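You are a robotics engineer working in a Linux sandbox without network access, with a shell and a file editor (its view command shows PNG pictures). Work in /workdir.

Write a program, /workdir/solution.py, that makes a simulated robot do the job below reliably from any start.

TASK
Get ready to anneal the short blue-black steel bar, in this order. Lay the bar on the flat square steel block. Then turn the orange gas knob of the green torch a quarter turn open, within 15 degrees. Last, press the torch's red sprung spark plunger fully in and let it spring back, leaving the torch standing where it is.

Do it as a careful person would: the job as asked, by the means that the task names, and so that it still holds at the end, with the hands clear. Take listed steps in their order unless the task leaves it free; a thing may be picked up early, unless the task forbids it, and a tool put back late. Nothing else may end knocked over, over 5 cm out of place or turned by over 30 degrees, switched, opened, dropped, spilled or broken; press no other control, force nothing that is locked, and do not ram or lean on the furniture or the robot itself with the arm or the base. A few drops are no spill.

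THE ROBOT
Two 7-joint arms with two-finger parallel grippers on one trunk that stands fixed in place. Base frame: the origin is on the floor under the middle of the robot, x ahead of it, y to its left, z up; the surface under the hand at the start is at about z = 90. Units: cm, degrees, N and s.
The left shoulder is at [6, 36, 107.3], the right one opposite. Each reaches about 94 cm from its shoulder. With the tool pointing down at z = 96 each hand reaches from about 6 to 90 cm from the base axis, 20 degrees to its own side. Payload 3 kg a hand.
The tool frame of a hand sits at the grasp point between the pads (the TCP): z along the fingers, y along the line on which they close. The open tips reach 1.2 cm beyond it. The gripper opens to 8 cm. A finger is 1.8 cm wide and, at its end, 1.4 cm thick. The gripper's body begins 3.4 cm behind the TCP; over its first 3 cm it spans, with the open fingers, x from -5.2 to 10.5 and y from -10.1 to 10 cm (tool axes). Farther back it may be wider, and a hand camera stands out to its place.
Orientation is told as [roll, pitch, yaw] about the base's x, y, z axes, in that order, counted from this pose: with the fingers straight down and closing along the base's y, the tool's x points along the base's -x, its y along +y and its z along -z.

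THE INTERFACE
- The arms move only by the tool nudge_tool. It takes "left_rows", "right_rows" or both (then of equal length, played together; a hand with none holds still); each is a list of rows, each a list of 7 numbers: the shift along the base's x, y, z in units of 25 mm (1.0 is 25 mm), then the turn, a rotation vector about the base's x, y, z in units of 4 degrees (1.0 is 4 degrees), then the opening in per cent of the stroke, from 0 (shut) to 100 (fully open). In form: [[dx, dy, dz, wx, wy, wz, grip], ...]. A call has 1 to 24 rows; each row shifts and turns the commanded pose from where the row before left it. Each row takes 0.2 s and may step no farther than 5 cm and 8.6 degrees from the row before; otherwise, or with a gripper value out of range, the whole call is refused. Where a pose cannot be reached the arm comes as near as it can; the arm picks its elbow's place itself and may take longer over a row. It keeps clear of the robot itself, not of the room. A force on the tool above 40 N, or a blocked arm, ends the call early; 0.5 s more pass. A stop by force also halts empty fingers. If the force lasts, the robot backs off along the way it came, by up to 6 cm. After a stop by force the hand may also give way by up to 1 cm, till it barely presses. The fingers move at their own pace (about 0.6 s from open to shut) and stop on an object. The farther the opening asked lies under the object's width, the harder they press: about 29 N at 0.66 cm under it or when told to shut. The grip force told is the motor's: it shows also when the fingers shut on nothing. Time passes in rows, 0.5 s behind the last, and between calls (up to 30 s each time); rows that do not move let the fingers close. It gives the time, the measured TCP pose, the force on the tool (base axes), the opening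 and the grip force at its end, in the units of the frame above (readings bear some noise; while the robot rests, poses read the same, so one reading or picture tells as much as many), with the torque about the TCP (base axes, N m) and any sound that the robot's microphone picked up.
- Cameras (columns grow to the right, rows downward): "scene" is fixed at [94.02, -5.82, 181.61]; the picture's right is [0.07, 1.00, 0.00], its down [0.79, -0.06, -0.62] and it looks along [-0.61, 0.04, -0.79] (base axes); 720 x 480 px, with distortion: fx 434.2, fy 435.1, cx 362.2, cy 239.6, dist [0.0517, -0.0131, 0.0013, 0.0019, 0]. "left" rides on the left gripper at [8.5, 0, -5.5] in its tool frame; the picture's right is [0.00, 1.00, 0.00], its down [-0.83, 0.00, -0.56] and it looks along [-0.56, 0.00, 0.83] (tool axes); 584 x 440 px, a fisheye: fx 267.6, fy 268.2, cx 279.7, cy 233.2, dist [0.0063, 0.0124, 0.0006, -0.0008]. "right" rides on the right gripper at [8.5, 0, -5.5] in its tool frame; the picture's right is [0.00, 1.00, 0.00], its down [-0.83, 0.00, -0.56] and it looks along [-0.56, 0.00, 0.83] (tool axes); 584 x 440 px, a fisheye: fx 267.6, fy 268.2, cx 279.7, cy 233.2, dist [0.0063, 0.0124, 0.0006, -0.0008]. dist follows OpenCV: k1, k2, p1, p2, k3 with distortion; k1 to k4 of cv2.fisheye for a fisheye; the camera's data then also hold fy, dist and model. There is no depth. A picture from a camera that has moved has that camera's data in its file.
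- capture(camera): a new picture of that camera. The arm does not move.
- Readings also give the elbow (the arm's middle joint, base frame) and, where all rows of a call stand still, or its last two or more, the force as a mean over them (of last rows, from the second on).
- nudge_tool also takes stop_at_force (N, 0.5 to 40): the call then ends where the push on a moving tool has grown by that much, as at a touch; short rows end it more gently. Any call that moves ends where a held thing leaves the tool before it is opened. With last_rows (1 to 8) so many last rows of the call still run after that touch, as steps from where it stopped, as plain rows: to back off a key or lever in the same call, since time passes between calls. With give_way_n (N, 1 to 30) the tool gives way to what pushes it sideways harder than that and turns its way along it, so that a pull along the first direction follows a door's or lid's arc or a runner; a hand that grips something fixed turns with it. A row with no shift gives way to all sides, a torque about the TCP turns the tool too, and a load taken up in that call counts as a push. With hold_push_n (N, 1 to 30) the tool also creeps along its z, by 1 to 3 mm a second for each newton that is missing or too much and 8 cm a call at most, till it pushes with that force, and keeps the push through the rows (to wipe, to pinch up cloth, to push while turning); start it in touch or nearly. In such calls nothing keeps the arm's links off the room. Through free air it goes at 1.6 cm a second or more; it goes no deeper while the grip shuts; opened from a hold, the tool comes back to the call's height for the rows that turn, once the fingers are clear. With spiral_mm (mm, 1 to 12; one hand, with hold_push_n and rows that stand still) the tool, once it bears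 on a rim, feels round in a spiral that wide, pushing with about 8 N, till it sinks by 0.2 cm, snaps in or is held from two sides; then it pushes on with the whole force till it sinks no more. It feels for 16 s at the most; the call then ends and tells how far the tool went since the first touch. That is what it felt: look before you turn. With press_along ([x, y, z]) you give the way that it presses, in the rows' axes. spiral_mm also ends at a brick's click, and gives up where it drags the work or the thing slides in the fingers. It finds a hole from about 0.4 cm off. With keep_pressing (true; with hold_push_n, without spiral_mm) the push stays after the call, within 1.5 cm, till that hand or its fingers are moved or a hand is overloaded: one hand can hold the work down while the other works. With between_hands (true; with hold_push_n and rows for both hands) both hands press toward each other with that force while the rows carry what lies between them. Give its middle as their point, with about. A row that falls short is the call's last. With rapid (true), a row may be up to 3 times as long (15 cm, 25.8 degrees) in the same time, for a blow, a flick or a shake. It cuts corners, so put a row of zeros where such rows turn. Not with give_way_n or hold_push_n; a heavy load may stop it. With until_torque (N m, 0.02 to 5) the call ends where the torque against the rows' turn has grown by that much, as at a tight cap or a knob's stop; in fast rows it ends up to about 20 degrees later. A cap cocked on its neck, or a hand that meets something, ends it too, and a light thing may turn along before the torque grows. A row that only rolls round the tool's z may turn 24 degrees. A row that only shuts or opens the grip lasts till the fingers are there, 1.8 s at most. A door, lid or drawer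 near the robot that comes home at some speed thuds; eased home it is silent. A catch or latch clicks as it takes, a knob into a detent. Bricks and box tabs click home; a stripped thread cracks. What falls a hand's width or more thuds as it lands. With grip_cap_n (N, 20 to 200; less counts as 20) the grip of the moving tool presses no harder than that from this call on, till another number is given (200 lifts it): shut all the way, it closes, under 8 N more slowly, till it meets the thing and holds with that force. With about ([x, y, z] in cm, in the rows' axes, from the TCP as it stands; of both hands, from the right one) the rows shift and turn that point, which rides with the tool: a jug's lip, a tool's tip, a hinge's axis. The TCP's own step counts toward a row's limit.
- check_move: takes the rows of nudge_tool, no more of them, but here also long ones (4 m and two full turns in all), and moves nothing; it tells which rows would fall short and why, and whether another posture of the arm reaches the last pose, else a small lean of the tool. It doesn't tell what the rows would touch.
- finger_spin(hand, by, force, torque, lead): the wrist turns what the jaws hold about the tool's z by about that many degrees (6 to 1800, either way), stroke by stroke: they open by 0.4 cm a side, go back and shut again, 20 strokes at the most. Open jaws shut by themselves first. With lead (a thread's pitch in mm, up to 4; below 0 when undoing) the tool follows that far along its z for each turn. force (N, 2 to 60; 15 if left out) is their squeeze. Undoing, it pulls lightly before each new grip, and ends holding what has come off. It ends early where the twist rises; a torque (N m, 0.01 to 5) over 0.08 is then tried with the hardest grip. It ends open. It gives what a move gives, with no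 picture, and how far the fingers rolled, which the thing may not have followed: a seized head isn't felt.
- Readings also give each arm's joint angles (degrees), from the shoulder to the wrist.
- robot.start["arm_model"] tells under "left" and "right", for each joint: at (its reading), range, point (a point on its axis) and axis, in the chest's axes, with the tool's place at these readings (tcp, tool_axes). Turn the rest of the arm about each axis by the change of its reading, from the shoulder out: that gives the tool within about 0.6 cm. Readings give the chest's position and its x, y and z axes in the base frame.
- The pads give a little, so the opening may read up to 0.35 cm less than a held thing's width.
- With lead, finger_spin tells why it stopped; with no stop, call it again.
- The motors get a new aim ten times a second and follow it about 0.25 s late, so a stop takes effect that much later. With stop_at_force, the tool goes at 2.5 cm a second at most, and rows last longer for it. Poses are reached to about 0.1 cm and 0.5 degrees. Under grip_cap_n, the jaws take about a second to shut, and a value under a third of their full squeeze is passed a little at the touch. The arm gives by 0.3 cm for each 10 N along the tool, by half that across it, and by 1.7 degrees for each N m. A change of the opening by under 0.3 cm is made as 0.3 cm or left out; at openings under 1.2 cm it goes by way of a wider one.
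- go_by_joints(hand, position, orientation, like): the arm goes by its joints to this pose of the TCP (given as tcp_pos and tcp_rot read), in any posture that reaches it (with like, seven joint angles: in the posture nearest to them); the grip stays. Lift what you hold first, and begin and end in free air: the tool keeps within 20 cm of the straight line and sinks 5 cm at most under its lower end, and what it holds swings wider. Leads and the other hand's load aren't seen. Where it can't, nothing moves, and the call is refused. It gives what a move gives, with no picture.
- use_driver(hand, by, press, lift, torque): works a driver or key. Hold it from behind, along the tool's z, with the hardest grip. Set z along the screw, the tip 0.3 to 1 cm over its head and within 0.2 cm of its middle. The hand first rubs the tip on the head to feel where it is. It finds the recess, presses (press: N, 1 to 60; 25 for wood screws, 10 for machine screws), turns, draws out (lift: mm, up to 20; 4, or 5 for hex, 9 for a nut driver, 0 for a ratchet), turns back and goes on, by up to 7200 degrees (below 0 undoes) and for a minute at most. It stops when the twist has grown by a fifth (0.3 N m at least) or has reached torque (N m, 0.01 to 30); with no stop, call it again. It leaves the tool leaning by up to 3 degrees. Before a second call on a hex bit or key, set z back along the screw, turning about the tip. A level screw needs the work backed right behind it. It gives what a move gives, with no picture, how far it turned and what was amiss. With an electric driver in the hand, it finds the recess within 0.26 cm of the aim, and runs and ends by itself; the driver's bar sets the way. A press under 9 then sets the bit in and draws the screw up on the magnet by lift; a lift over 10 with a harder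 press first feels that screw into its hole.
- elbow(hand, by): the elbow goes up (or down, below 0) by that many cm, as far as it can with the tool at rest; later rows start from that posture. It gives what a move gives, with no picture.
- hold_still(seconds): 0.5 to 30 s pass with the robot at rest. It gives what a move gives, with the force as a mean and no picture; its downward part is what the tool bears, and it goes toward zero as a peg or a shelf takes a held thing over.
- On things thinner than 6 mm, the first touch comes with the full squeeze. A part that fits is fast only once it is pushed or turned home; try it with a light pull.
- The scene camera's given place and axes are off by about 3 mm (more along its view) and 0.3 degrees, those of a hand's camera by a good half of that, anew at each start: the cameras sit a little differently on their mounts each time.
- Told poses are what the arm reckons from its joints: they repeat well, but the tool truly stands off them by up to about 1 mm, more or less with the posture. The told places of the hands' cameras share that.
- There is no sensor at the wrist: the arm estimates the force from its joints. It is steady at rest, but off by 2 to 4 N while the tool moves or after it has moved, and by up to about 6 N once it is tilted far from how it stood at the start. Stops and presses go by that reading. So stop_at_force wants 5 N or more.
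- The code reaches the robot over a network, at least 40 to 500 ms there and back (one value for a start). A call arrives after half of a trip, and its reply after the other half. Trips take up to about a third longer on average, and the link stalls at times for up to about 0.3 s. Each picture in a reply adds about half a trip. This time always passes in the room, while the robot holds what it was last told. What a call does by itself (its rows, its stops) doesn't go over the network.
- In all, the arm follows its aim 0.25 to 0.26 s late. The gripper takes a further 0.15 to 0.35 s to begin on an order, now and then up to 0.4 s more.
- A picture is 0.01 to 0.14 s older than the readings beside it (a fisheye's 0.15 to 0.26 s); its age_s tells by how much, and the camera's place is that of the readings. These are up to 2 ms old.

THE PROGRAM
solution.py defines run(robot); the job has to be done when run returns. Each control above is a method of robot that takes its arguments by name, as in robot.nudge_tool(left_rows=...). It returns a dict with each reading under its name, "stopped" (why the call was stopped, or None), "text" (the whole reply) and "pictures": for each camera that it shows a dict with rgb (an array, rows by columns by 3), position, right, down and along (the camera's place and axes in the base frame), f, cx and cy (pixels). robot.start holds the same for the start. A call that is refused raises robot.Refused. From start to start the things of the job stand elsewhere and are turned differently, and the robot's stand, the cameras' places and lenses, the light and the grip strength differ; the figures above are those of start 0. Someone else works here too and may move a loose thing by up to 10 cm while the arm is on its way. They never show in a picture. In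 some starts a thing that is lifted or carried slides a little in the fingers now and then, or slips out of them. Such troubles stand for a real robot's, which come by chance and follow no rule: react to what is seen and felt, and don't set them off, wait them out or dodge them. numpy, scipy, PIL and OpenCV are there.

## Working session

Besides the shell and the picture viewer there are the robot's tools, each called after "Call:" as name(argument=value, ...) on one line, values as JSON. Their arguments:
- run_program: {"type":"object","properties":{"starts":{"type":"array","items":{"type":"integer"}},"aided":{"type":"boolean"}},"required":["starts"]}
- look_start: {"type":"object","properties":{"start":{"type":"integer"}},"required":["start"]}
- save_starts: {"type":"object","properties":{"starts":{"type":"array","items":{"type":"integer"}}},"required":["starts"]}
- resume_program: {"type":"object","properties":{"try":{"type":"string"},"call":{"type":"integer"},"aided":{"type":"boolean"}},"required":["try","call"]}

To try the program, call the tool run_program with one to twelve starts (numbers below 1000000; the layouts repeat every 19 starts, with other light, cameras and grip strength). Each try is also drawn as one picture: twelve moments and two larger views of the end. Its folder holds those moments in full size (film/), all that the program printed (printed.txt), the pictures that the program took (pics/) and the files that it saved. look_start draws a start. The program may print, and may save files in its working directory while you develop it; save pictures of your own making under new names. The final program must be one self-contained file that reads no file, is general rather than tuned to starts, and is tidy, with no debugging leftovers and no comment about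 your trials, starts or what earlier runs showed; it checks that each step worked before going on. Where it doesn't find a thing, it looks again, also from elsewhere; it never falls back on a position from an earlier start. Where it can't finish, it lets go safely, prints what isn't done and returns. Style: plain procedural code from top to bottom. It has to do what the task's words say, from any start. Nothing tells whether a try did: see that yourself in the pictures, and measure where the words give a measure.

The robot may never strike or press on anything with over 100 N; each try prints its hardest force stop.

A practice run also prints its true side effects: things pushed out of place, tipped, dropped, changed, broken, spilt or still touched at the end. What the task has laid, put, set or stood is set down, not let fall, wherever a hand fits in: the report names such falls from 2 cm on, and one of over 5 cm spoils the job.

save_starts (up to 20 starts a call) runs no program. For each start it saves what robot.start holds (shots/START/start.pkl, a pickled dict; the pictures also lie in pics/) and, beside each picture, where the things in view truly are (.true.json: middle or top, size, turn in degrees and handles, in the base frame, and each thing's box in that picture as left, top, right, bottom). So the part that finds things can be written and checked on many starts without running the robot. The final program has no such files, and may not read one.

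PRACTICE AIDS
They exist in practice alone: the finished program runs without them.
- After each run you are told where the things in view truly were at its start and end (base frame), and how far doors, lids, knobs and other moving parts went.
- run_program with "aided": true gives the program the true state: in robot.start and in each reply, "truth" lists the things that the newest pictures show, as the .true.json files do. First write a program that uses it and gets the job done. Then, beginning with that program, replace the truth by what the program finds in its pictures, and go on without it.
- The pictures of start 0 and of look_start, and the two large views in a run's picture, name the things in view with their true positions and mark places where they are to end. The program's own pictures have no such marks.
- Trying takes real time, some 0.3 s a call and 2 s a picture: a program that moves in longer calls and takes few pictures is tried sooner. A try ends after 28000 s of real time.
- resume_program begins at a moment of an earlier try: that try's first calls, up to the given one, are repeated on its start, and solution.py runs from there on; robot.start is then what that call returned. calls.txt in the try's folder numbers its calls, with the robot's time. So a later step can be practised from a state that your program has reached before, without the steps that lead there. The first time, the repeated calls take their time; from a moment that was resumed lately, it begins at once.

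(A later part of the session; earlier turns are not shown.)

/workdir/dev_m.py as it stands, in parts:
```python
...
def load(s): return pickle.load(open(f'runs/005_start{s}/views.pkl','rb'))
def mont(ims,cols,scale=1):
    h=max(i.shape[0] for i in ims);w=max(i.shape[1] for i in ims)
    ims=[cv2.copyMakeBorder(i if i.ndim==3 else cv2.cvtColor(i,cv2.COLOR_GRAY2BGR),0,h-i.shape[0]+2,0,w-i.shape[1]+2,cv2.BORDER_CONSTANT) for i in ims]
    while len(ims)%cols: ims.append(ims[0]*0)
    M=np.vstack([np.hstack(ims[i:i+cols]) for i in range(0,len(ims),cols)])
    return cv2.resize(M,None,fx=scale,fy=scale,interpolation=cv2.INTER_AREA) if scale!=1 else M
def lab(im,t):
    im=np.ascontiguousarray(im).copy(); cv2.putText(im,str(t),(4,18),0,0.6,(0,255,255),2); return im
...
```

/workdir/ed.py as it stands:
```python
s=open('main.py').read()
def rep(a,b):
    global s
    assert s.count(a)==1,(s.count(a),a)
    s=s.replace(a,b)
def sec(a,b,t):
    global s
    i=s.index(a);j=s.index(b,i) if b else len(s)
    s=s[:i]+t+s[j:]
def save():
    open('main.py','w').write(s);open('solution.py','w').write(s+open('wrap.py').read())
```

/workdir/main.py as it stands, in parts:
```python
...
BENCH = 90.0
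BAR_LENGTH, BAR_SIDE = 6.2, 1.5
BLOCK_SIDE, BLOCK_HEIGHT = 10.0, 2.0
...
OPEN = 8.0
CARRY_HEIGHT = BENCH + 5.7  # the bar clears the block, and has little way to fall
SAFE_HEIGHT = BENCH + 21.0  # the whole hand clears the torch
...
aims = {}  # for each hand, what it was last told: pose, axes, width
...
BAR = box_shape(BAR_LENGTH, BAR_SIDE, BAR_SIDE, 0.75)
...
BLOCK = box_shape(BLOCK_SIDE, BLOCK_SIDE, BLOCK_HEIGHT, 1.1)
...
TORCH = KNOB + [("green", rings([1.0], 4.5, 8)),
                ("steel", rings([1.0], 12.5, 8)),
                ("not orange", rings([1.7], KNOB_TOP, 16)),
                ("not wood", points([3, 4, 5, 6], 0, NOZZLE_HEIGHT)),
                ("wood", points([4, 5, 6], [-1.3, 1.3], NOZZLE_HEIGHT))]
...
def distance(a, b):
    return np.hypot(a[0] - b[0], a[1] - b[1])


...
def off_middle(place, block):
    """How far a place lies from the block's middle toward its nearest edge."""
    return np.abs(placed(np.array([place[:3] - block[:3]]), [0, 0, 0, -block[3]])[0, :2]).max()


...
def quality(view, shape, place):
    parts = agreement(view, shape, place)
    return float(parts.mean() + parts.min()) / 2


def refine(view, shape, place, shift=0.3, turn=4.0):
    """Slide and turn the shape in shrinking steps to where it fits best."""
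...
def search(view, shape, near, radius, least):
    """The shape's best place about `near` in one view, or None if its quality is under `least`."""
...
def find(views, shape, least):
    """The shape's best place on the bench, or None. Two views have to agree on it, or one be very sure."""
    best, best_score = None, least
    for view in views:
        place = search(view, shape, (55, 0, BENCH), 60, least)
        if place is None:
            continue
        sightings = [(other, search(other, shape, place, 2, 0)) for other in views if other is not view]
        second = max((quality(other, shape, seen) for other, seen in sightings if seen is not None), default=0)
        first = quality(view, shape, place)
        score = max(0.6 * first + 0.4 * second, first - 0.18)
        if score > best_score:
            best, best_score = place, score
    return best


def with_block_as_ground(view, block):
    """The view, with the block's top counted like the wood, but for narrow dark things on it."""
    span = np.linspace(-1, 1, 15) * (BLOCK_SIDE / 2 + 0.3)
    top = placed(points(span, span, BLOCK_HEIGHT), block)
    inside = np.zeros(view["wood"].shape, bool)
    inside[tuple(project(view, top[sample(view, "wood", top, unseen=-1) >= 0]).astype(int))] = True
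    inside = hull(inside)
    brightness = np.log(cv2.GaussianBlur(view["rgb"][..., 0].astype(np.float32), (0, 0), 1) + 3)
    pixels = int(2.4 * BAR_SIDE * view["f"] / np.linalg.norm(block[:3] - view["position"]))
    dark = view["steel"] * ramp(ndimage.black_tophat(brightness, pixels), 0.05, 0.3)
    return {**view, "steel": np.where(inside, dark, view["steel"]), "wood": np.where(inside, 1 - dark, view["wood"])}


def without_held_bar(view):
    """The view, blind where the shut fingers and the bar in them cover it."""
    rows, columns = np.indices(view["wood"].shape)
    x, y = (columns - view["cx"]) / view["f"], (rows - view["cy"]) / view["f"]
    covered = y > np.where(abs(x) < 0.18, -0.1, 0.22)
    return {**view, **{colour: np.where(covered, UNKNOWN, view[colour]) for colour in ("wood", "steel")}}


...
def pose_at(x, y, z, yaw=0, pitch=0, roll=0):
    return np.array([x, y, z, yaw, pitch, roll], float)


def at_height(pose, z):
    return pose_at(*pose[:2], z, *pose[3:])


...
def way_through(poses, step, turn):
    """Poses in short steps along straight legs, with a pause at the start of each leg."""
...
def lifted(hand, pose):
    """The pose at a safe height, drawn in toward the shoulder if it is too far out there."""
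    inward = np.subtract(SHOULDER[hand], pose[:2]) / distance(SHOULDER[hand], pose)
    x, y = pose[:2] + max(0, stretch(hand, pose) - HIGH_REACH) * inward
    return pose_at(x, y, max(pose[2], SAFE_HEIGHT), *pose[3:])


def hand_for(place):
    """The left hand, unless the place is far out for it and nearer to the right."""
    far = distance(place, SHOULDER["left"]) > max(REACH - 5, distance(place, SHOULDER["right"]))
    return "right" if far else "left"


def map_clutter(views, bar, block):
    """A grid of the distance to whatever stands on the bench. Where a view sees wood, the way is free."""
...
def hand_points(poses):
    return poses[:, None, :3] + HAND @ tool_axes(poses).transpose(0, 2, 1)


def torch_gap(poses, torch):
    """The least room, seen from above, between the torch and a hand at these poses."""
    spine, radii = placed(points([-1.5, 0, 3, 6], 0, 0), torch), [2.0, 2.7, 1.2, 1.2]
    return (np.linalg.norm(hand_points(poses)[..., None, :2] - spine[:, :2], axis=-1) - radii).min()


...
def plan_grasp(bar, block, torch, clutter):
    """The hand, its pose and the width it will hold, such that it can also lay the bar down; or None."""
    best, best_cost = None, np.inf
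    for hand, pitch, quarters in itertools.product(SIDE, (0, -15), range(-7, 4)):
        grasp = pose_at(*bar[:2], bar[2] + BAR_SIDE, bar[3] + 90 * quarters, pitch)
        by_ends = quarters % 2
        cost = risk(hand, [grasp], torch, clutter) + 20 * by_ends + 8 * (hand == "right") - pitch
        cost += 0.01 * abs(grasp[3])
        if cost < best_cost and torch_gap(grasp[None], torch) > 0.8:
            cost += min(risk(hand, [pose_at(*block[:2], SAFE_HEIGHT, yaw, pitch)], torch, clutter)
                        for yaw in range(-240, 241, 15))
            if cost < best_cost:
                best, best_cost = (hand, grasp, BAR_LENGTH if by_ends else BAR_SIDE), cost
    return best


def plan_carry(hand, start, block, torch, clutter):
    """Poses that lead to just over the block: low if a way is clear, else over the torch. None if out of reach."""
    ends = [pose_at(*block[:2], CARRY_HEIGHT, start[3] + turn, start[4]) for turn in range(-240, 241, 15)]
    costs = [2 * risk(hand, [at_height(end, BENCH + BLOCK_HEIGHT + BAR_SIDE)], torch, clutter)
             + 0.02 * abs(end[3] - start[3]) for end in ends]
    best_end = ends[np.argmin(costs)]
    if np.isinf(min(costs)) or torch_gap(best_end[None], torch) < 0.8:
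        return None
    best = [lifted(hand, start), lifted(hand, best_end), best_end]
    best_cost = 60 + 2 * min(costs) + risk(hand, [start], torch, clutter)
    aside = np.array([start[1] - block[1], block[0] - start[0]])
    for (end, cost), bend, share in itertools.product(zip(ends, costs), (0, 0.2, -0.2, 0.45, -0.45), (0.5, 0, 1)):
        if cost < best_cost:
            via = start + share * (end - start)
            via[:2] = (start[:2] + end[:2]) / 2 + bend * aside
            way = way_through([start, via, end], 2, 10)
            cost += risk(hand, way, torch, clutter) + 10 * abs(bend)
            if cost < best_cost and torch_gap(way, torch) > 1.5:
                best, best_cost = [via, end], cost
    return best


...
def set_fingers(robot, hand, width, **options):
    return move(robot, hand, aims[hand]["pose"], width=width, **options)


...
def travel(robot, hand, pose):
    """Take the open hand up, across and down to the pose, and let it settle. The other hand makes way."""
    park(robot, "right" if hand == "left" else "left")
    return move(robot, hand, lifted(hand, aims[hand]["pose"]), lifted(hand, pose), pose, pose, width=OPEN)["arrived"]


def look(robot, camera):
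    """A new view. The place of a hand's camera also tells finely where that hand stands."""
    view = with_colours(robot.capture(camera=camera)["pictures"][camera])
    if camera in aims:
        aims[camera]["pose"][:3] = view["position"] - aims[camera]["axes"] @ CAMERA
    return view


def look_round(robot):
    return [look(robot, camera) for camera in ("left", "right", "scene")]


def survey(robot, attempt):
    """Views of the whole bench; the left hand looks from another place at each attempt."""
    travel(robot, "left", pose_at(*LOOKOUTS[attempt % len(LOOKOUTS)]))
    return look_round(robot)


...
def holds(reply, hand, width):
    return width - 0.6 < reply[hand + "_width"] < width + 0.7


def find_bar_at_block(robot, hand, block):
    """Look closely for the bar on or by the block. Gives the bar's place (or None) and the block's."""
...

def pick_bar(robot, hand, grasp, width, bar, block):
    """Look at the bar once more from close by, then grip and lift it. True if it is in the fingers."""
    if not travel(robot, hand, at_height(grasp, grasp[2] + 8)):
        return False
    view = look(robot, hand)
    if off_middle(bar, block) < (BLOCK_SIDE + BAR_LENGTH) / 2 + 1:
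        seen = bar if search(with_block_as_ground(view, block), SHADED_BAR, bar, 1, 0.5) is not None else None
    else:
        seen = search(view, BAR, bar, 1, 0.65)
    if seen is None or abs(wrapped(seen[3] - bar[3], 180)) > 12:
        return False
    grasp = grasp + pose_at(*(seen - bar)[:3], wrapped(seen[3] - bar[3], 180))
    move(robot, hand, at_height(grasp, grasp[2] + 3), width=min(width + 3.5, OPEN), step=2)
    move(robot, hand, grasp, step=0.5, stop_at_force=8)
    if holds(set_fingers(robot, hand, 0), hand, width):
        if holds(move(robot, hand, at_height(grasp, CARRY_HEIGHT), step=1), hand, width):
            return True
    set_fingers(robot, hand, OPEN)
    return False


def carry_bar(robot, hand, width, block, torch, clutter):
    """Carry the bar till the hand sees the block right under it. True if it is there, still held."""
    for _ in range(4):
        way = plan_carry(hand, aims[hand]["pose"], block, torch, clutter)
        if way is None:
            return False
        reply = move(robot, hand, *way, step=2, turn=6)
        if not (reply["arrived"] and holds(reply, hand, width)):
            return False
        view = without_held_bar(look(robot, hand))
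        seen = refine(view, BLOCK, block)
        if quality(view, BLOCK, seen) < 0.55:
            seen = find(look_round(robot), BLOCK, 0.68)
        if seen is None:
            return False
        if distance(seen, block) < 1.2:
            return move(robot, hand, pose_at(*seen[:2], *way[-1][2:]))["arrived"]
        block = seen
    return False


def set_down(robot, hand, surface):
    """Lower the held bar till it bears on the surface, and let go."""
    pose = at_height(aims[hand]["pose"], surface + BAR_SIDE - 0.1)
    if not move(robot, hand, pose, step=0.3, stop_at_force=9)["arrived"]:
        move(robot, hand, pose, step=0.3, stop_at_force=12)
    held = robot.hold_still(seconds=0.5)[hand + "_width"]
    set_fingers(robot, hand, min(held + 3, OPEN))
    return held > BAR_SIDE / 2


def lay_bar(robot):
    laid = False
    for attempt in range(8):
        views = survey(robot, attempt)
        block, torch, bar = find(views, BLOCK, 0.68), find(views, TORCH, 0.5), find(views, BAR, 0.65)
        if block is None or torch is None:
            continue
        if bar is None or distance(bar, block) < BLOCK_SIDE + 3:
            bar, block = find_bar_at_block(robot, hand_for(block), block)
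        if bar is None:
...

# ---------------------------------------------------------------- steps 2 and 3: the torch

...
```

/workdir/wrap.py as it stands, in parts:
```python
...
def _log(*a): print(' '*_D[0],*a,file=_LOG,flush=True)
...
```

```bash
cd /workdir && python - <<'E'
from ed import *
rep('''CARRY_HEIGHT = BENCH + 5.7''','''TIP_GAP = 0.35  # between the finger tips and what the gripped bar lies on
CARRY_HEIGHT = BENCH + 5.7''')
sec('''        sightings = [(other''','def with_block_as_ground','''        first, second, agreed = quality(view, shape, place), 0, [place]
        for other in views:
            seen = None if other is view else search(other, shape, place, 2, 0)
            support = 0 if seen is None else quality(other, shape, seen)
            second = max(second, support)
            if support >= least:
                agreed.append(seen)
        score = max(0.6 * first + 0.4 * second, first - 0.18)
        if score > best_score:
            best, best_score = np.append(np.mean(agreed, axis=0)[:3], place[3]), score
    return best


def follow(views, shape, place, least):
    """Where a thing is seen now, if near its last place; where it is hidden, that last place."""
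    seen = find(views, shape, least)
    return seen if seen is not None and distance(seen, place) < 13 else place


''')
rep('''def torch_gap(''','''def just_over(surface, pose):
    """The pose at the height where the finger tips just clear the surface."""
    return pose + pose_at(0, 0, surface + TIP_GAP - hand_points(pose[None])[..., 2].min())


def torch_gap(''')
rep('grasp = pose_at(*bar[:2], bar[2] + BAR_SIDE, bar[3] + 90 * quarters, pitch)','grasp = just_over(bar[2], pose_at(*bar[:3], bar[3] + 90 * quarters, pitch))')
rep('[at_height(end, BENCH + BLOCK_HEIGHT + BAR_SIDE)]','[just_over(BENCH + BLOCK_HEIGHT, end)]')
rep('''def pick_bar(robot, hand, grasp, width, bar, block):
    """Look at the bar once more from close by, then grip and lift it. True if it is in the fingers."""
''','''def pick_bar(robot, hand, grasp, width, bar, block, torch):
    """Make sure that the torch and the bar have not moved, then grip and lift the bar. True if it is held."""
    travel(robot, hand, lifted(hand, grasp))
    if distance(follow(look_round(robot), TORCH, torch, 0.6), torch) > 2.5:
        return False
''')
sec('def carry_bar(','# ---------------------------------------------------------------- steps 2','''def carry_bar(robot, hand, width, block, torch, clutter):
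    """Carry the bar till the hand sees the block right under it, and give the block's place.

    Gives None if the bar is lost on the way, or has been brought back to where it was picked up.
    """
    start = aims[hand]["pose"].copy()
    for _ in range(2):
        views = look_round(robot)
        block, torch = follow(views, BLOCK, block, 0.68), follow(views, TORCH, torch, 0.6)
        way = plan_carry(hand, start, block, torch, clutter)
        if way is None:
            return None
        reply = move(robot, hand, *way, step=2, turn=6)
        if not holds(reply, hand, width):
            return None
        view = without_held_bar(look(robot, hand))
        seen = refine(view, BLOCK, block)
        if reply["arrived"] and quality(view, BLOCK, seen) > 0.55:
            return seen
        back = way[-2::-1] if reply["arrived"] else [lifted(hand, aims[hand]["pose"]), lifted(hand, start)]
        move(robot, hand, *back, start, step=2, turn=6)
    return None


def set_down(robot, hand, place, surface):
    """Lower the held bar till it bears on the surface, slowly at the end, and let go."""
    pose = just_over(surface, pose_at(*place[:2], *aims[hand]["pose"][2:]))
    move(robot, hand, pose + pose_at(0, 0, 0.4), step=0.4, stop_at_force=9)
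    held = move(robot, hand, pose - pose_at(0, 0, 0.05), step=0.07, stop_at_force=15)[hand + "_width"]
    set_fingers(robot, hand, min(held + 3, OPEN))


def lay_bar(robot):
    laid = False
    for attempt in range(8):
        views = survey(robot, attempt)
        block, torch, bar = find(views, BLOCK, 0.68), find(views, TORCH, 0.5), find(views, BAR, 0.65)
        if block is None or torch is None:
            continue
        if bar is None or distance(bar, block) < BLOCK_SIDE + 3:
            bar, block = find_bar_at_block(robot, hand_for(block), block)
        if bar is None:
            continue
        if laid and off_middle(bar, block) < 2:
            return True
        clutter = map_clutter(views, bar, block)
        plan = plan_grasp(bar, block, torch, clutter)
        if plan is None or not pick_bar(robot, *plan, bar, block, torch):
            continue
        hand, _, width = plan
        block = carry_bar(robot, hand, width, block, torch, clutter)
        if block is not None:
            set_down(robot, hand, block, BENCH + BLOCK_HEIGHT)
            laid = True
            bar, block = find_bar_at_block(robot, hand, block)
            if bar is not None and off_middle(bar, block) < 2:
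                return True
        elif holds(robot.hold_still(seconds=0.5), hand, width):
            set_down(robot, hand, bar, bar[2])
    return False


''')
save()
E
cat > inject.py <<'E'

# ---- dev fault injection
_K={}
_find0,_move0,_run1=find,move,run
def find(views,shape,least):
    r=_find0(views,shape,least);k=_K['k']
    if r is not None:
        o=np.array([np.cos(_K['a']),np.sin(_K['a']),0,0])
        if k==0 and shape is BAR and not _K.get('done'): _K['done']=1;_log('INJECT bar');return r+_K['d']*o
        if k==1 and shape is BLOCK and not _K.get('done'): _log('INJECT block');return r+_K['d']*o
    return r
def move(robot,hand,*poses,**kw):
    if kw.get('turn')==6 and not _K.get('done'):
        _K['done']=1
        if _K['k']>=2:
            way=way_through([aims[hand]['pose'],*poses],0.3,1)
            i=np.argmin([abs(distance(p,way[-1])-_K['e']) for p in way])
            _log('INJECT drop',_K['e'])
            _move0(robot,hand,*way[:i:25],way[i],**kw);_move0(robot,hand,way[i],width=8)
            _move0(robot,hand,way[i],width=0);poses=poses[-1:]
    return _move0(robot,hand,*poses,**kw)
def run(robot):
    g=np.random.default_rng(int(robot.start['pictures']['scene']['rgb'].sum()))
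    _K.update(k=int(g.choice(KINDS)),a=g.uniform(0,6.28),d=g.uniform(2,10),e=g.uniform(2,11));print(_K)
    _run1(robot)
E
(cat main.py wrap.py inject.py; echo "KINDS=[0,1,1,2,2,2]") > solution.py
```

```text
(no output)
```

Call:
run_program(starts=[3,13,14,15,16,17,18,19,21,23], aided=true)

```text
start 3: the program ran to its end; ended at 100 s after 51 calls; force stops 0; side effects: none; picture: runs/019_start3/film.png
truly, at the start (base frame, cm): blued steel bar middle [48.9, 7.9, 90.7], turned -153.0 degrees; steel bench block top [74.4, -3.0, 92.0], turned 64.0 degrees; gas knob middle [50.5, -10.0, 105.6], turned to 0.0 degrees (shut 0.0, open 90.0); spark button middle [50.5, -7.3, 102.5], slid to -0.0 (shut 0.0, open 0.5); butane torch middle [50.5, -11.7, 97.2], turned -90.0 degrees
truly, at the end (base frame, cm): blued steel bar middle [74.4, -3.0, 92.7], turned -19.0 degrees; steel bench block top [74.4, -3.0, 92.0], turned 64.0 degrees; gas knob middle [50.6, -9.9, 105.6], turned to 89.0 degrees (shut 0.0, open 90.0); spark button middle [50.6, -7.2, 102.5], slid to -0.0 (shut 0.0, open 0.5)
truly, parts that move: gas knob turns from 0 (shut) to 90 (open) degrees: 0 at the start, 0 to 89 on the way, 89 at the end; spark button slides from 0 (shut) to 5 (open) mm: -0 at the start, -0 to 5 on the way, -0 at the end; chain-nose pliers handle turns from 0 (shut) to 28 (open) degrees: 0 at the start, 0 to 0 on the way, 0 at the end
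{'k': 0, 'a': 0.43092508265046653, 'd': 2.2188950131370744, 'e': 4.869840909318368}
Done.

start 13: the program ran to its end; ended at 140 s after 74 calls; force stops 0; side effects: none; picture: runs/019_start13/film.png
truly, at the start (base frame, cm): blued steel bar middle [49.6, 37.0, 90.7], turned 20.0 degrees; steel bench block top [66.8, 14.1, 92.0], turned 166.0 degrees; gas knob middle [50.5, -5.0, 105.6], turned to 0.0 degrees (shut 0.0, open 90.0); spark button middle [50.5, -2.3, 102.5], slid to -0.0 (shut 0.0, open 0.5); butane torch middle [50.5, -6.7, 97.2], turned -90.0 degrees
truly, at the end (base frame, cm): blued steel bar middle [66.9, 13.8, 92.7], turned 75.0 degrees; steel bench block top [66.8, 14.1, 92.0], turned 166.0 degrees; gas knob middle [50.6, -5.2, 105.6], turned to 88.9 degrees (shut 0.0, open 90.0); spark button middle [50.6, -2.5, 102.5], slid to -0.0 (shut 0.0, open 0.5)
truly, parts that move: gas knob turns from 0 (shut) to 90 (open) degrees: 0 at the start, 0 to 88.9 on the way, 88.9 at the end; spark button slides from 0 (shut) to 5 (open) mm: -0 at the start, -0 to 5 on the way, -0 at the end; chain-nose pliers handle turns from 0 (shut) to 28 (open) degrees: 0 at the start, 0 to 0 on the way, 0 at the end
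{'k': 2, 'a': 4.1889807384125755, 'd': 3.0067477823960482, 'e': 9.003193962918509}
Done.

start 14: the program ran to its end; ended at 118 s after 59 calls; force stops 0; side effects: none; picture: runs/019_start14/film.png
truly, at the start (base frame, cm): blued steel bar middle [34.3, 9.3, 90.7], turned -10.0 degrees; steel bench block top [62.4, 3.4, 92.0], turned -132.0 degrees; gas knob middle [45.5, -5.0, 105.6], turned to 0.0 degrees (shut 0.0, open 90.0); spark button middle [45.5, -2.3, 102.5], slid to -0.0 (shut 0.0, open 0.5); butane torch middle [45.5, -6.7, 97.2], turned -90.0 degrees
truly, at the end (base frame, cm): blued steel bar middle [62.3, 3.3, 92.7], turned -160.0 degrees; steel bench block top [62.4, 3.4, 92.0], turned -132.0 degrees; gas knob middle [45.4, -5.1, 105.6], turned to 89.1 degrees (shut 0.0, open 90.0); spark button middle [45.4, -2.3, 102.5], slid to -0.0 (shut 0.0, open 0.5)
truly, parts that move: gas knob turns from 0 (shut) to 90 (open) degrees: 0 at the start, 0 to 89.7 on the way, 89.1 at the end; spark button slides from 0 (shut) to 5 (open) mm: -0 at the start, -0 to 5 on the way, -0 at the end; chain-nose pliers handle turns from 0 (shut) to 28 (open) degrees: 0 at the start, 0 to 0 on the way, 0 at the end
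{'k': 1, 'a': 0.13236117653744384, 'd': 4.182194546943323, 'e': 9.753734397078917}
Done.

start 15: the program ran to its end; ended at 103 s after 55 calls; force stops 0; side effects: none; picture: runs/019_start15/film.png
truly, at the start (base frame, cm): blued steel bar middle [37.2, -2.0, 90.7], turned 125.0 degrees; steel bench block top [63.6, -11.9, 92.0], turned 69.0 degrees; gas knob middle [45.5, -10.0, 105.6], turned to 0.0 degrees (shut 0.0, open 90.0); spark button middle [45.5, -7.3, 102.5], slid to -0.0 (shut 0.0, open 0.5)
truly, at the end (base frame, cm): blued steel bar middle [63.5, -12.0, 92.7], turned 50.0 degrees; steel bench block top [63.6, -11.9, 92.0], turned 69.0 degrees; gas knob middle [45.6, -9.9, 105.6], turned to 88.2 degrees (shut 0.0, open 90.0); spark button middle [45.5, -7.2, 102.5], slid to -0.0 (shut 0.0, open 0.5)
truly, parts that move: gas knob turns from 0 (shut) to 90 (open) degrees: 0 at the start, 0 to 88.2 on the way, 88.2 at the end; spark button slides from 0 (shut) to 5 (open) mm: -0 at the start, -0 to 5 on the way, -0 at the end; chain-nose pliers handle turns from 0 (shut) to 28 (open) degrees: 0 at the start, 0 to 0 on the way, 0 at the end
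{'k': 0, 'a': 4.760406315428805, 'd': 4.296024850255436, 'e': 5.95030896204357}
Done.

start 16: the program ran to its end; ended at 144 s after 74 calls; force stops 0; side effects: none; picture: runs/019_start16/film.png
truly, at the start (base frame, cm): blued steel bar middle [44.2, 31.2, 90.7], turned -51.0 degrees; steel bench block top [49.0, 12.4, 92.0], turned 58.0 degrees; gas knob middle [40.5, -10.0, 105.6], turned to 0.0 degrees (shut 0.0, open 90.0); spark button middle [40.5, -7.3, 102.5], slid to -0.0 (shut 0.0, open 0.5); butane torch middle [40.5, -11.7, 97.2], turned -90.0 degrees; medium doming die middle [56.0, 27.0, 92.6], turned -90.0 degrees; binding wire spool middle [56.0, -22.5, 92.5], turned -90.0 degrees; steel bench block middle [49.0, 12.4, 91.0], turned 64.0 degrees; hand file middle [63.0, -32.5, 91.1], turned -86.0 degrees; medium ball punch middle [56.0, 46.6, 95.5], turned -90.0 degrees; silver ring middle [54.3, -31.3, 90.6], turned -90.0 degrees
truly, at the end (base frame, cm): blued steel bar middle [48.6, 12.5, 92.7], turned -9.0 degrees; steel bench block top [49.0, 12.4, 92.0], turned 58.0 degrees; gas knob middle [40.4, -10.2, 105.6], turned to 88.6 degrees (shut 0.0, open 90.0); spark button middle [40.4, -7.4, 102.5], slid to -0.0 (shut 0.0, open 0.5); medium ball punch middle [56.0, 46.6, 95.5], turned -90.0 degrees; small ball punch middle [56.0, 51.8, 95.3], turned -90.0 degrees
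truly, parts that move: gas knob turns from 0 (shut) to 90 (open) degrees: 0 at the start, 0 to 88.6 on the way, 88.6 at the end; spark button slides from 0 (shut) to 5 (open) mm: -0 at the start, -0 to 5 on the way, -0 at the end; chain-nose pliers handle turns from 0 (shut) to 28 (open) degrees: 0 at the start, 0 to 0 on the way, 0 at the end
{'k': 2, 'a': 5.808504011076944, 'd': 9.076327831088317, 'e': 3.3943081409069364}
Done.

start 17: the program ran to its end; ended at 111 s after 60 calls; force stops 0; side effects: none; picture: runs/019_start17/film.png
truly, at the start (base frame, cm): blued steel bar middle [43.0, 29.0, 90.7], turned 107.0 degrees; steel bench block top [58.0, 8.1, 92.0], turned -16.0 degrees; gas knob middle [45.5, -5.0, 105.6], turned to 0.0 degrees (shut 0.0, open 90.0); spark button middle [45.5, -2.3, 102.5], slid to -0.0 (shut 0.0, open 0.5); butane torch middle [45.5, -6.7, 97.2], turned -90.0 degrees; binding wire spool middle [61.0, -17.5, 92.5], turned -90.0 degrees
truly, at the end (base frame, cm): blued steel bar middle [58.1, 7.9, 92.7], turned 93.0 degrees; steel bench block top [58.0, 8.1, 92.0], turned -16.0 degrees; gas knob middle [45.4, -5.1, 105.6], turned to 89.5 degrees (shut 0.0, open 90.0); spark button middle [45.4, -2.4, 102.5], slid to -0.0 (shut 0.0, open 0.5)
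truly, parts that move: gas knob turns from 0 (shut) to 90 (open) degrees: 0 at the start, 0 to 89.9 on the way, 89.5 at the end; spark button slides from 0 (shut) to 5 (open) mm: -0 at the start, -0 to 5 on the way, -0 at the end; chain-nose pliers handle turns from 0 (shut) to 28 (open) degrees: 0 at the start, 0 to 0 on the way, 0 at the end
{'k': 0, 'a': 1.641682496155526, 'd': 3.5814651647670566, 'e': 5.890921032752933}
Done.

start 18: the program ran to its end; ended at 125 s after 59 calls; force stops 0; side effects: none; picture: runs/019_start18/film.png
truly, at the start (base frame, cm): blued steel bar middle [42.6, 21.8, 90.7], turned -51.0 degrees; steel bench block top [55.5, -9.6, 92.0], turned -178.0 degrees; gas knob middle [40.5, -10.0, 105.6], turned to 0.0 degrees (shut 0.0, open 90.0); spark button middle [40.5, -7.3, 102.5], slid to -0.0 (shut 0.0, open 0.5); butane torch middle [40.5, -11.7, 97.2], turned -90.0 degrees; binding wire spool middle [56.0, -22.5, 92.5], turned -90.0 degrees
truly, at the end (base frame, cm): blued steel bar middle [55.4, -9.7, 92.7], turned 114.0 degrees; steel bench block top [55.5, -9.6, 92.0], turned -178.0 degrees; gas knob middle [40.5, -10.1, 105.6], turned to 89.6 degrees (shut 0.0, open 90.0); spark button middle [40.6, -7.3, 102.5], slid to -0.0 (shut 0.0, open 0.5); medium ball punch middle [56.0, 46.6, 95.5], turned -90.0 degrees; small ball punch middle [56.0, 51.8, 95.3], turned -90.0 degrees
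truly, parts that move: gas knob turns from 0 (shut) to 90 (open) degrees: 0 at the start, 0 to 89.6 on the way, 89.6 at the end; spark button slides from 0 (shut) to 5 (open) mm: -0 at the start, -0 to 5 on the way, -0 at the end; chain-nose pliers handle turns from 0 (shut) to 28 (open) degrees: 0 at the start, 0 to 0 on the way, 0 at the end
{'k': 1, 'a': 2.0385180431523504, 'd': 9.941155324372339, 'e': 3.6054909972394893}
Done.

start 19: the program ran to its end; ended at 169 s after 75 calls; force stops 0; side effects: none; picture: runs/019_start19/film.png
truly, at the start (base frame, cm): blued steel bar middle [26.8, 8.4, 90.7], turned -180.0 degrees; steel bench block top [63.6, -3.2, 92.0], turned -38.0 degrees; gas knob middle [40.5, -10.0, 105.6], turned to 0.0 degrees (shut 0.0, open 90.0); spark button middle [40.5, -7.3, 102.5], slid to -0.0 (shut 0.0, open 0.5); butane torch middle [40.5, -11.7, 97.2], turned -90.0 degrees; medium doming die middle [56.0, 27.0, 92.6], turned -90.0 degrees
truly, at the end (base frame, cm): blued steel bar middle [63.3, -3.0, 92.8], turned 64.0 degrees; steel bench block top [63.6, -3.2, 92.0], turned -38.0 degrees; gas knob middle [40.5, -10.2, 105.6], turned to 89.5 degrees (shut 0.0, open 90.0); spark button middle [40.5, -7.4, 102.5], slid to -0.0 (shut 0.0, open 0.5); medium ball punch middle [56.0, 46.6, 95.5], turned -90.0 degrees; small ball punch middle [56.0, 51.8, 95.3], turned -90.0 degrees
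truly, parts that move: gas knob turns from 0 (shut) to 90 (open) degrees: 0 at the start, 0 to 89.5 on the way, 89.5 at the end; spark button slides from 0 (shut) to 5 (open) mm: -0 at the start, -0 to 5 on the way, -0 at the end; chain-nose pliers handle turns from 0 (shut) to 28 (open) degrees: 0 at the start, 0 to 0 on the way, 0 at the end
{'k': 2, 'a': 3.0012032734323286, 'd': 3.9963456303585625, 'e': 10.17759576824856}
Done.

start 21: the program ran to its end; ended at 159 s after 76 calls; force stops 0; side effects: none; picture: runs/019_start21/film.png
truly, at the start (base frame, cm): blued steel bar middle [48.3, 23.7, 90.7], turned 87.0 degrees; steel bench block top [60.0, -5.6, 92.0], turned -168.0 degrees; gas knob middle [45.5, -15.0, 105.6], turned to 0.0 degrees (shut 0.0, open 90.0); spark button middle [45.5, -12.3, 102.5], slid to -0.0 (shut 0.0, open 0.5)
truly, at the end (base frame, cm): blued steel bar middle [60.0, -5.8, 92.7], turned -80.0 degrees; steel bench block top [60.0, -5.6, 92.0], turned -168.0 degrees; gas knob middle [45.5, -15.0, 105.6], turned to 89.7 degrees (shut 0.0, open 90.0); spark button middle [45.5, -12.3, 102.5], slid to -0.0 (shut 0.0, open 0.5)
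truly, parts that move: gas knob turns from 0 (shut) to 90 (open) degrees: 0 at the start, 0 to 89.7 on the way, 89.7 at the end; spark button slides from 0 (shut) to 5 (open) mm: -0 at the start, -0 to 5 on the way, -0 at the end; chain-nose pliers handle turns from 0 (shut) to 28 (open) degrees: 0 at the start, 0 to 0 on the way, 0 at the end
{'k': 2, 'a': 4.080248572620059, 'd': 2.6042283366105394, 'e': 5.995251443855858}
Done.

start 23: the program ran to its end; ended at 140 s after 75 calls; force stops 0; side effects: none; picture: runs/019_start23/film.png
truly, at the start (base frame, cm): blued steel bar middle [28.1, 5.6, 90.7], turned 108.0 degrees; steel bench block top [52.6, -1.9, 92.0], turned -46.0 degrees; gas knob middle [40.5, -5.0, 105.6], turned to 0.0 degrees (shut 0.0, open 90.0); spark button middle [40.5, -2.3, 102.5], slid to -0.0 (shut 0.0, open 0.5); medium doming die middle [56.0, 32.0, 92.6], turned -90.0 degrees
truly, at the end (base frame, cm): blued steel bar middle [52.5, -1.9, 92.7], turned -15.0 degrees; steel bench block top [52.6, -1.9, 92.0], turned -46.0 degrees; gas knob middle [40.5, -5.0, 105.6], turned to 89.6 degrees (shut 0.0, open 90.0); spark button middle [40.6, -2.2, 102.5], slid to -0.0 (shut 0.0, open 0.5); medium ball punch middle [56.0, 51.6, 95.5], turned -90.0 degrees
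truly, parts that move: gas knob turns from 0 (shut) to 90 (open) degrees: 0 at the start, 0 to 89.6 on the way, 89.6 at the end; spark button slides from 0 (shut) to 5 (open) mm: -0 at the start, -0 to 5 on the way, -0 at the end; chain-nose pliers handle turns from 0 (shut) to 28 (open) degrees: 0 at the start, 0 to 0 on the way, 0 at the end
{'k': 2, 'a': 2.3282307096578716, 'd': 8.364189041615287, 'e': 2.6222159095467434}
Done.
```

```bash
cd /workdir && for s in 13 16 19 21 23; do echo == $s; awk '/INJECT/{f=1} f' runs/019_start$s/log.txt | grep -E "TRUTH (blued|steel)|find_bar_at|pick_bar|plan_grasp|False w|'width': 0" | sed -E 's/ +/ /g; s/\(.*\) +(\{.*\} )?-> /-> /' | cut -c1-110 | head -7; done; python - <<'E'
from dev_m import *
ims=[]
for s in (13,16,21,23):
    V=pickle.load(open(f'runs/019_start{s}/views.pkl','rb'));L=open(f'runs/019_start{s}/log.txt').read().split('\n')
    i=[int(L[k-1].split()[1]) for k,l in enumerate(L) if 'look_down' in l][0]
    ims.append(lab(V[i][1]['rgb'][60:330,140:440,::-1],s))
cv2.imwrite('v/m.png',mont(ims,4))
E
```

```text
== 13
 move -> R(t35.4 True w0.0 F[0.4, 0.4, 0.4] )
 TRUTH blued steel bar [61.4, 21.0, 90.7] 61.0 0 None
 find_bar_at_block -> ([ 61.18 21.22 90. 240.1 ] [ 66.56 14.36 90. 351.94])
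 plan_grasp -> (left [ 61.18 21.22 91.55 -29.9 0. 0. ] 6.20)
 move -> R(t68.2 True w6.18 F[0.2, 0.0, 5.0] )
 pick_bar -> True
 TRUTH blued steel bar [61.4, 21.0, 94.8] 60.0 0 None
== 16
 move -> R(t36.4 True w0.0 F[-0.5, -1.3, 2.0] )
 TRUTH blued steel bar [48.1, 15.2, 92.7] 35.0 0 None
 find_bar_at_block -> ([48.24 15.24 92. 35.82] [ 48.98 12.61 90. 154. ])
 plan_grasp -> (left [48.24 15.24 93.55 35.82 0. 0. ] 1.50)
 move -> R(t69.6 True w1.49 F[0.0, -0.1, 2.3] )
 pick_bar -> True
 TRUTH blued steel bar [48.2, 15.1, 94.9] 36.0 0 None
== 19
 move -> R(t46.6 True w0.0 F[-1.5, -0.8, -0.8] )
 TRUTH blued steel bar [56.9, 0.8, 90.8] 49.0 90 None
 find_bar_at_block -> ([ 57.2 0.62 90. 228.02] [ 63.77 -3.3 90. 328.28])
 plan_grasp -> (left [ 57.2 0.62 91.55 -41.98 0. 0. ] 6.20)
 move -> R(t85.8 True w6.16 F[1.4, 0.2, 0.2] )
 pick_bar -> True
 TRUTH blued steel bar [57.0, 0.9, 94.9] 49.0 90 None
== 21
 move -> R(t44.4 True w0.0 F[-0.4, 1.0, -1.0] )
 TRUTH blued steel bar [55.4, -2.0, 92.7] -20.0 0 None
 find_bar_at_block -> ([ 55.71 -2.04 92. 340.3 ] [ 60.05 -5.47 90. 286.82])
 plan_grasp -> (left [ 55.71 -2.04 93.55 -109.7 0. 0. ] 6.20)
 move -> R(t81.6 True w6.15 F[-0.3, 0.6, -0.8] )
 pick_bar -> True
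 TRUTH blued steel bar [55.9, -2.1, 94.9] -19.0 0 None
== 23
 move -> R(t35.7 True w0.0 F[0.5, 0.5, 1.8] )
 TRUTH blued steel bar [51.2, 0.3, 92.7] 25.0 0 None
 find_bar_at_block -> ([51.15 0.1 92. 30.18] [ 52.41 -2.12 90. 319.86])
 plan_grasp -> (left [ 51.15 0.1 93.77 -149.82 -15. 0. ] 1.50)
 move -> R(t69.3 True w1.47 F[0.7, -1.2, 1.3] )
 pick_bar -> True
 TRUTH blued steel bar [51.2, 0.3, 94.7] 30.0 1 None
```

View /workdir/v/m.png

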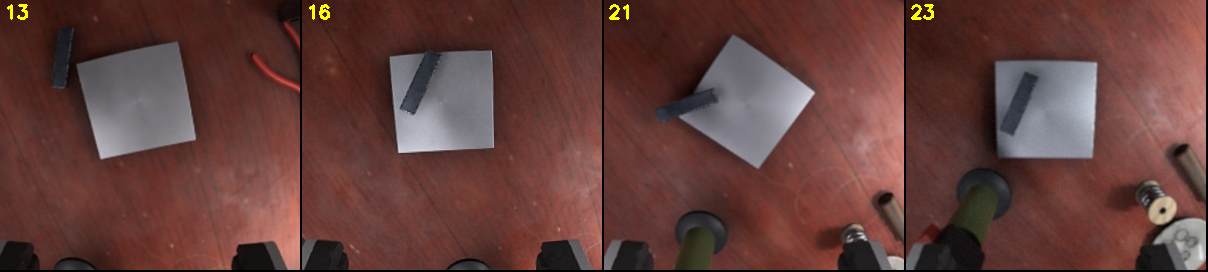

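```bash
cd /workdir && sed -e "s/abs(distance(p,way\[-1\])-_K\['e'\])/abs(off_middle(p,_K['b'])-_K['e'])/" -e "s/e=g.uniform(2,11));print(_K)/e=g.uniform(5.2,6.6))/" -e "s/^    if r is not None:/    if r is not None and shape is BLOCK: _K['b']=r\n    if r is not None:/" inject.py > inject2.py && (cat main.py wrap.py inject2.py; echo "KINDS=[2]"; echo "def light_torch(robot): return False,False") > solution.py
```

```text
(no output)
```

Call:
run_program(starts=[6,9,10,11,12,14,17], aided=true)

```text
start 6: the program ran to its end; ended at 90 s after 51 calls; force stops 0; side effects: none; picture: runs/020_start6/film.png
truly, at the start (base frame, cm): blued steel bar middle [35.9, 31.4, 90.7], turned 14.0 degrees; steel bench block top [62.6, 13.2, 92.0], turned -150.0 degrees; gas knob middle [45.5, -10.0, 105.6], turned to 0.0 degrees (shut 0.0, open 90.0); spark button middle [45.5, -7.3, 102.5], slid to -0.0 (shut 0.0, open 0.5); butane torch middle [45.5, -11.7, 97.2], turned -90.0 degrees
truly, at the end (base frame, cm): blued steel bar middle [62.5, 13.1, 92.8], turned 139.0 degrees; steel bench block top [62.6, 13.2, 92.0], turned -150.0 degrees; gas knob middle [45.5, -10.0, 105.6], turned to 0.0 degrees (shut 0.0, open 90.0); spark button middle [45.5, -7.3, 102.5], slid to -0.0 (shut 0.0, open 0.5)
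truly, parts that move: gas knob turns from 0 (shut) to 90 (open) degrees: 0 at the start, 0 to 0 on the way, 0 at the end; spark button slides from 0 (shut) to 5 (open) mm: -0 at the start, -0 to -0 on the way, -0 at the end; chain-nose pliers handle turns from 0 (shut) to 28 (open) degrees: 0 at the start, 0 to 0 on the way, 0 at the end
Not done: open the gas knob; press the spark plunger

start 9: the program ran to its end; ended at 99 s after 50 calls; force stops 0; side effects: none; picture: runs/020_start9/film.png
truly, at the start (base frame, cm): blued steel bar middle [46.2, 26.3, 90.7], turned 98.0 degrees; steel bench block top [72.4, 0.5, 92.0], turned 25.0 degrees; gas knob middle [50.5, -5.0, 105.6], turned to 0.0 degrees (shut 0.0, open 90.0); spark button middle [50.5, -2.3, 102.5], slid to -0.0 (shut 0.0, open 0.5); butane torch middle [50.5, -6.7, 97.2], turned -90.0 degrees
truly, at the end (base frame, cm): blued steel bar middle [72.6, 0.8, 92.7], turned 28.0 degrees; steel bench block top [72.4, 0.5, 92.0], turned 24.0 degrees; gas knob middle [50.5, -5.0, 105.6], turned to 0.0 degrees (shut 0.0, open 90.0); spark button middle [50.5, -2.3, 102.5], slid to -0.0 (shut 0.0, open 0.5)
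truly, parts that move: gas knob turns from 0 (shut) to 90 (open) degrees: 0 at the start, 0 to 0 on the way, 0 at the end; spark button slides from 0 (shut) to 5 (open) mm: -0 at the start, -0 to -0 on the way, -0 at the end; chain-nose pliers handle turns from 0 (shut) to 28 (open) degrees: 0 at the start, 0 to 0 on the way, 0 at the end
Not done: open the gas knob; press the spark plunger

start 10: the program ran to its end; ended at 120 s after 69 calls; force stops 0; side effects: none; picture: runs/020_start10/film.png
truly, at the start (base frame, cm): blued steel bar middle [41.4, 6.4, 90.7], turned 9.0 degrees; steel bench block top [59.3, 0.2, 92.0], turned 12.0 degrees; gas knob middle [45.5, -10.0, 105.6], turned to 0.0 degrees (shut 0.0, open 90.0); spark button middle [45.5, -7.3, 102.5], slid to -0.0 (shut 0.0, open 0.5)
truly, at the end (base frame, cm): blued steel bar middle [61.5, -0.4, 92.7], turned -68.0 degrees; steel bench block top [61.7, -0.4, 92.0], turned 19.0 degrees; gas knob middle [45.5, -10.0, 105.6], turned to 0.0 degrees (shut 0.0, open 90.0); spark button middle [45.5, -7.3, 102.5], slid to -0.0 (shut 0.0, open 0.5)
truly, parts that move: gas knob turns from 0 (shut) to 90 (open) degrees: 0 at the start, 0 to 0 on the way, 0 at the end; spark button slides from 0 (shut) to 5 (open) mm: -0 at the start, -0 to -0 on the way, -0 at the end; chain-nose pliers handle turns from 0 (shut) to 28 (open) degrees: 0 at the start, 0 to 0 on the way, 0 at the end
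Not done: open the gas knob; press the spark plunger

start 11: the program ran to its end; ended at 311 s after 163 calls; force stops 0; side effects: none; picture: runs/020_start11/film.png
truly, at the start (base frame, cm): blued steel bar middle [44.4, 17.6, 90.7], turned -138.0 degrees; steel bench block top [72.5, -5.7, 92.0], turned 5.0 degrees; gas knob middle [50.5, -10.0, 105.6], turned to 0.0 degrees (shut 0.0, open 90.0); spark button middle [50.5, -7.3, 102.5], slid to -0.0 (shut 0.0, open 0.5); butane torch middle [50.5, -11.7, 97.2], turned -90.0 degrees
truly, at the end (base frame, cm): blued steel bar middle [68.6, 2.2, 90.7], turned -129.0 degrees; steel bench block top [72.5, -5.7, 92.0], turned 5.0 degrees; gas knob middle [50.5, -10.0, 105.6], turned to 0.0 degrees (shut 0.0, open 90.0); spark button middle [50.5, -7.3, 102.5], slid to -0.0 (shut 0.0, open 0.5)
truly, parts that move: gas knob turns from 0 (shut) to 90 (open) degrees: 0 at the start, 0 to 0 on the way, 0 at the end; spark button slides from 0 (shut) to 5 (open) mm: -0 at the start, -0 to -0 on the way, -0 at the end; chain-nose pliers handle turns from 0 (shut) to 28 (open) degrees: 0 at the start, 0 to 0 on the way, 0 at the end
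Not done: lay the bar on the block; open the gas knob; press the spark plunger

start 12: the program ran to its end; ended at 220 s after 102 calls; force stops 0; side effects: blued steel bar was let fall 2 cm into its place; picture: runs/020_start12/film.png
truly, at the start (base frame, cm): blued steel bar middle [31.0, 26.9, 90.7], turned -78.0 degrees; steel bench block top [54.3, -1.4, 92.0], turned -79.0 degrees; gas knob middle [40.5, -10.0, 105.6], turned to 0.0 degrees (shut 0.0, open 90.0); spark button middle [40.5, -7.3, 102.5], slid to -0.0 (shut 0.0, open 0.5); butane torch middle [40.5, -11.7, 97.2], turned -90.0 degrees; binding wire spool middle [56.0, -22.5, 92.5], turned -90.0 degrees
truly, at the end (base frame, cm): blued steel bar middle [50.6, 3.7, 90.8], turned -158.0 degrees; steel bench block top [54.5, -1.7, 92.0], turned -78.0 degrees; gas knob middle [40.5, -10.0, 105.6], turned to 0.0 degrees (shut 0.0, open 90.0); spark button middle [40.5, -7.3, 102.5], slid to -0.0 (shut 0.0, open 0.5); medium ball punch middle [56.0, 46.6, 95.5], turned -90.0 degrees; small ball punch middle [56.0, 51.8, 95.3], turned -90.0 degrees
truly, parts that move: gas knob turns from 0 (shut) to 90 (open) degrees: 0 at the start, 0 to 0 on the way, 0 at the end; spark button slides from 0 (shut) to 5 (open) mm: -0 at the start, -0 to -0 on the way, -0 at the end; chain-nose pliers handle turns from 0 (shut) to 28 (open) degrees: 0 at the start, 0 to 0 on the way, 0 at the end
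Not done: lay the bar on the block; open the gas knob; press the spark plunger

start 14: the program ran to its end; ended at 159 s after 84 calls; force stops 0; side effects: none; picture: runs/020_start14/film.png
truly, at the start (base frame, cm): blued steel bar middle [34.3, 9.3, 90.7], turned -10.0 degrees; steel bench block top [62.4, 3.4, 92.0], turned -132.0 degrees; gas knob middle [45.5, -5.0, 105.6], turned to 0.0 degrees (shut 0.0, open 90.0); spark button middle [45.5, -2.3, 102.5], slid to -0.0 (shut 0.0, open 0.5); butane torch middle [45.5, -6.7, 97.2], turned -90.0 degrees
truly, at the end (base frame, cm): blued steel bar middle [63.7, 2.5, 92.8], turned -147.0 degrees; steel bench block top [63.8, 2.6, 92.0], turned -143.0 degrees; gas knob middle [45.5, -5.0, 105.6], turned to 0.0 degrees (shut 0.0, open 90.0); spark button middle [45.5, -2.3, 102.5], slid to -0.0 (shut 0.0, open 0.5)
truly, parts that move: gas knob turns from 0 (shut) to 90 (open) degrees: 0 at the start, 0 to 0 on the way, 0 at the end; spark button slides from 0 (shut) to 5 (open) mm: -0 at the start, -0 to -0 on the way, -0 at the end; chain-nose pliers handle turns from 0 (shut) to 28 (open) degrees: 0 at the start, 0 to 0 on the way, 0 at the end
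Not done: open the gas knob; press the spark plunger

start 17: the program ran to its end; ended at 90 s after 50 calls; force stops 0; side effects: none; picture: runs/020_start17/film.png
truly, at the start (base frame, cm): blued steel bar middle [43.0, 29.0, 90.7], turned 107.0 degrees; steel bench block top [58.0, 8.1, 92.0], turned -16.0 degrees; gas knob middle [45.5, -5.0, 105.6], turned to 0.0 degrees (shut 0.0, open 90.0); spark button middle [45.5, -2.3, 102.5], slid to -0.0 (shut 0.0, open 0.5); butane torch middle [45.5, -6.7, 97.2], turned -90.0 degrees; binding wire spool middle [61.0, -17.5, 92.5], turned -90.0 degrees
truly, at the end (base frame, cm): blued steel bar middle [58.1, 8.0, 92.7], turned -7.0 degrees; steel bench block top [58.0, 8.1, 92.0], turned -16.0 degrees; gas knob middle [45.5, -5.0, 105.6], turned to 0.0 degrees (shut 0.0, open 90.0); spark button middle [45.5, -2.3, 102.5], slid to -0.0 (shut 0.0, open 0.5)
truly, parts that move: gas knob turns from 0 (shut) to 90 (open) degrees: 0 at the start, 0 to 0 on the way, 0 at the end; spark button slides from 0 (shut) to 5 (open) mm: -0 at the start, -0 to -0 on the way, -0 at the end; chain-nose pliers handle turns from 0 (shut) to 28 (open) degrees: 0 at the start, 0 to 0 on the way, 0 at the end
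Not done: open the gas knob; press the spark plunger
```

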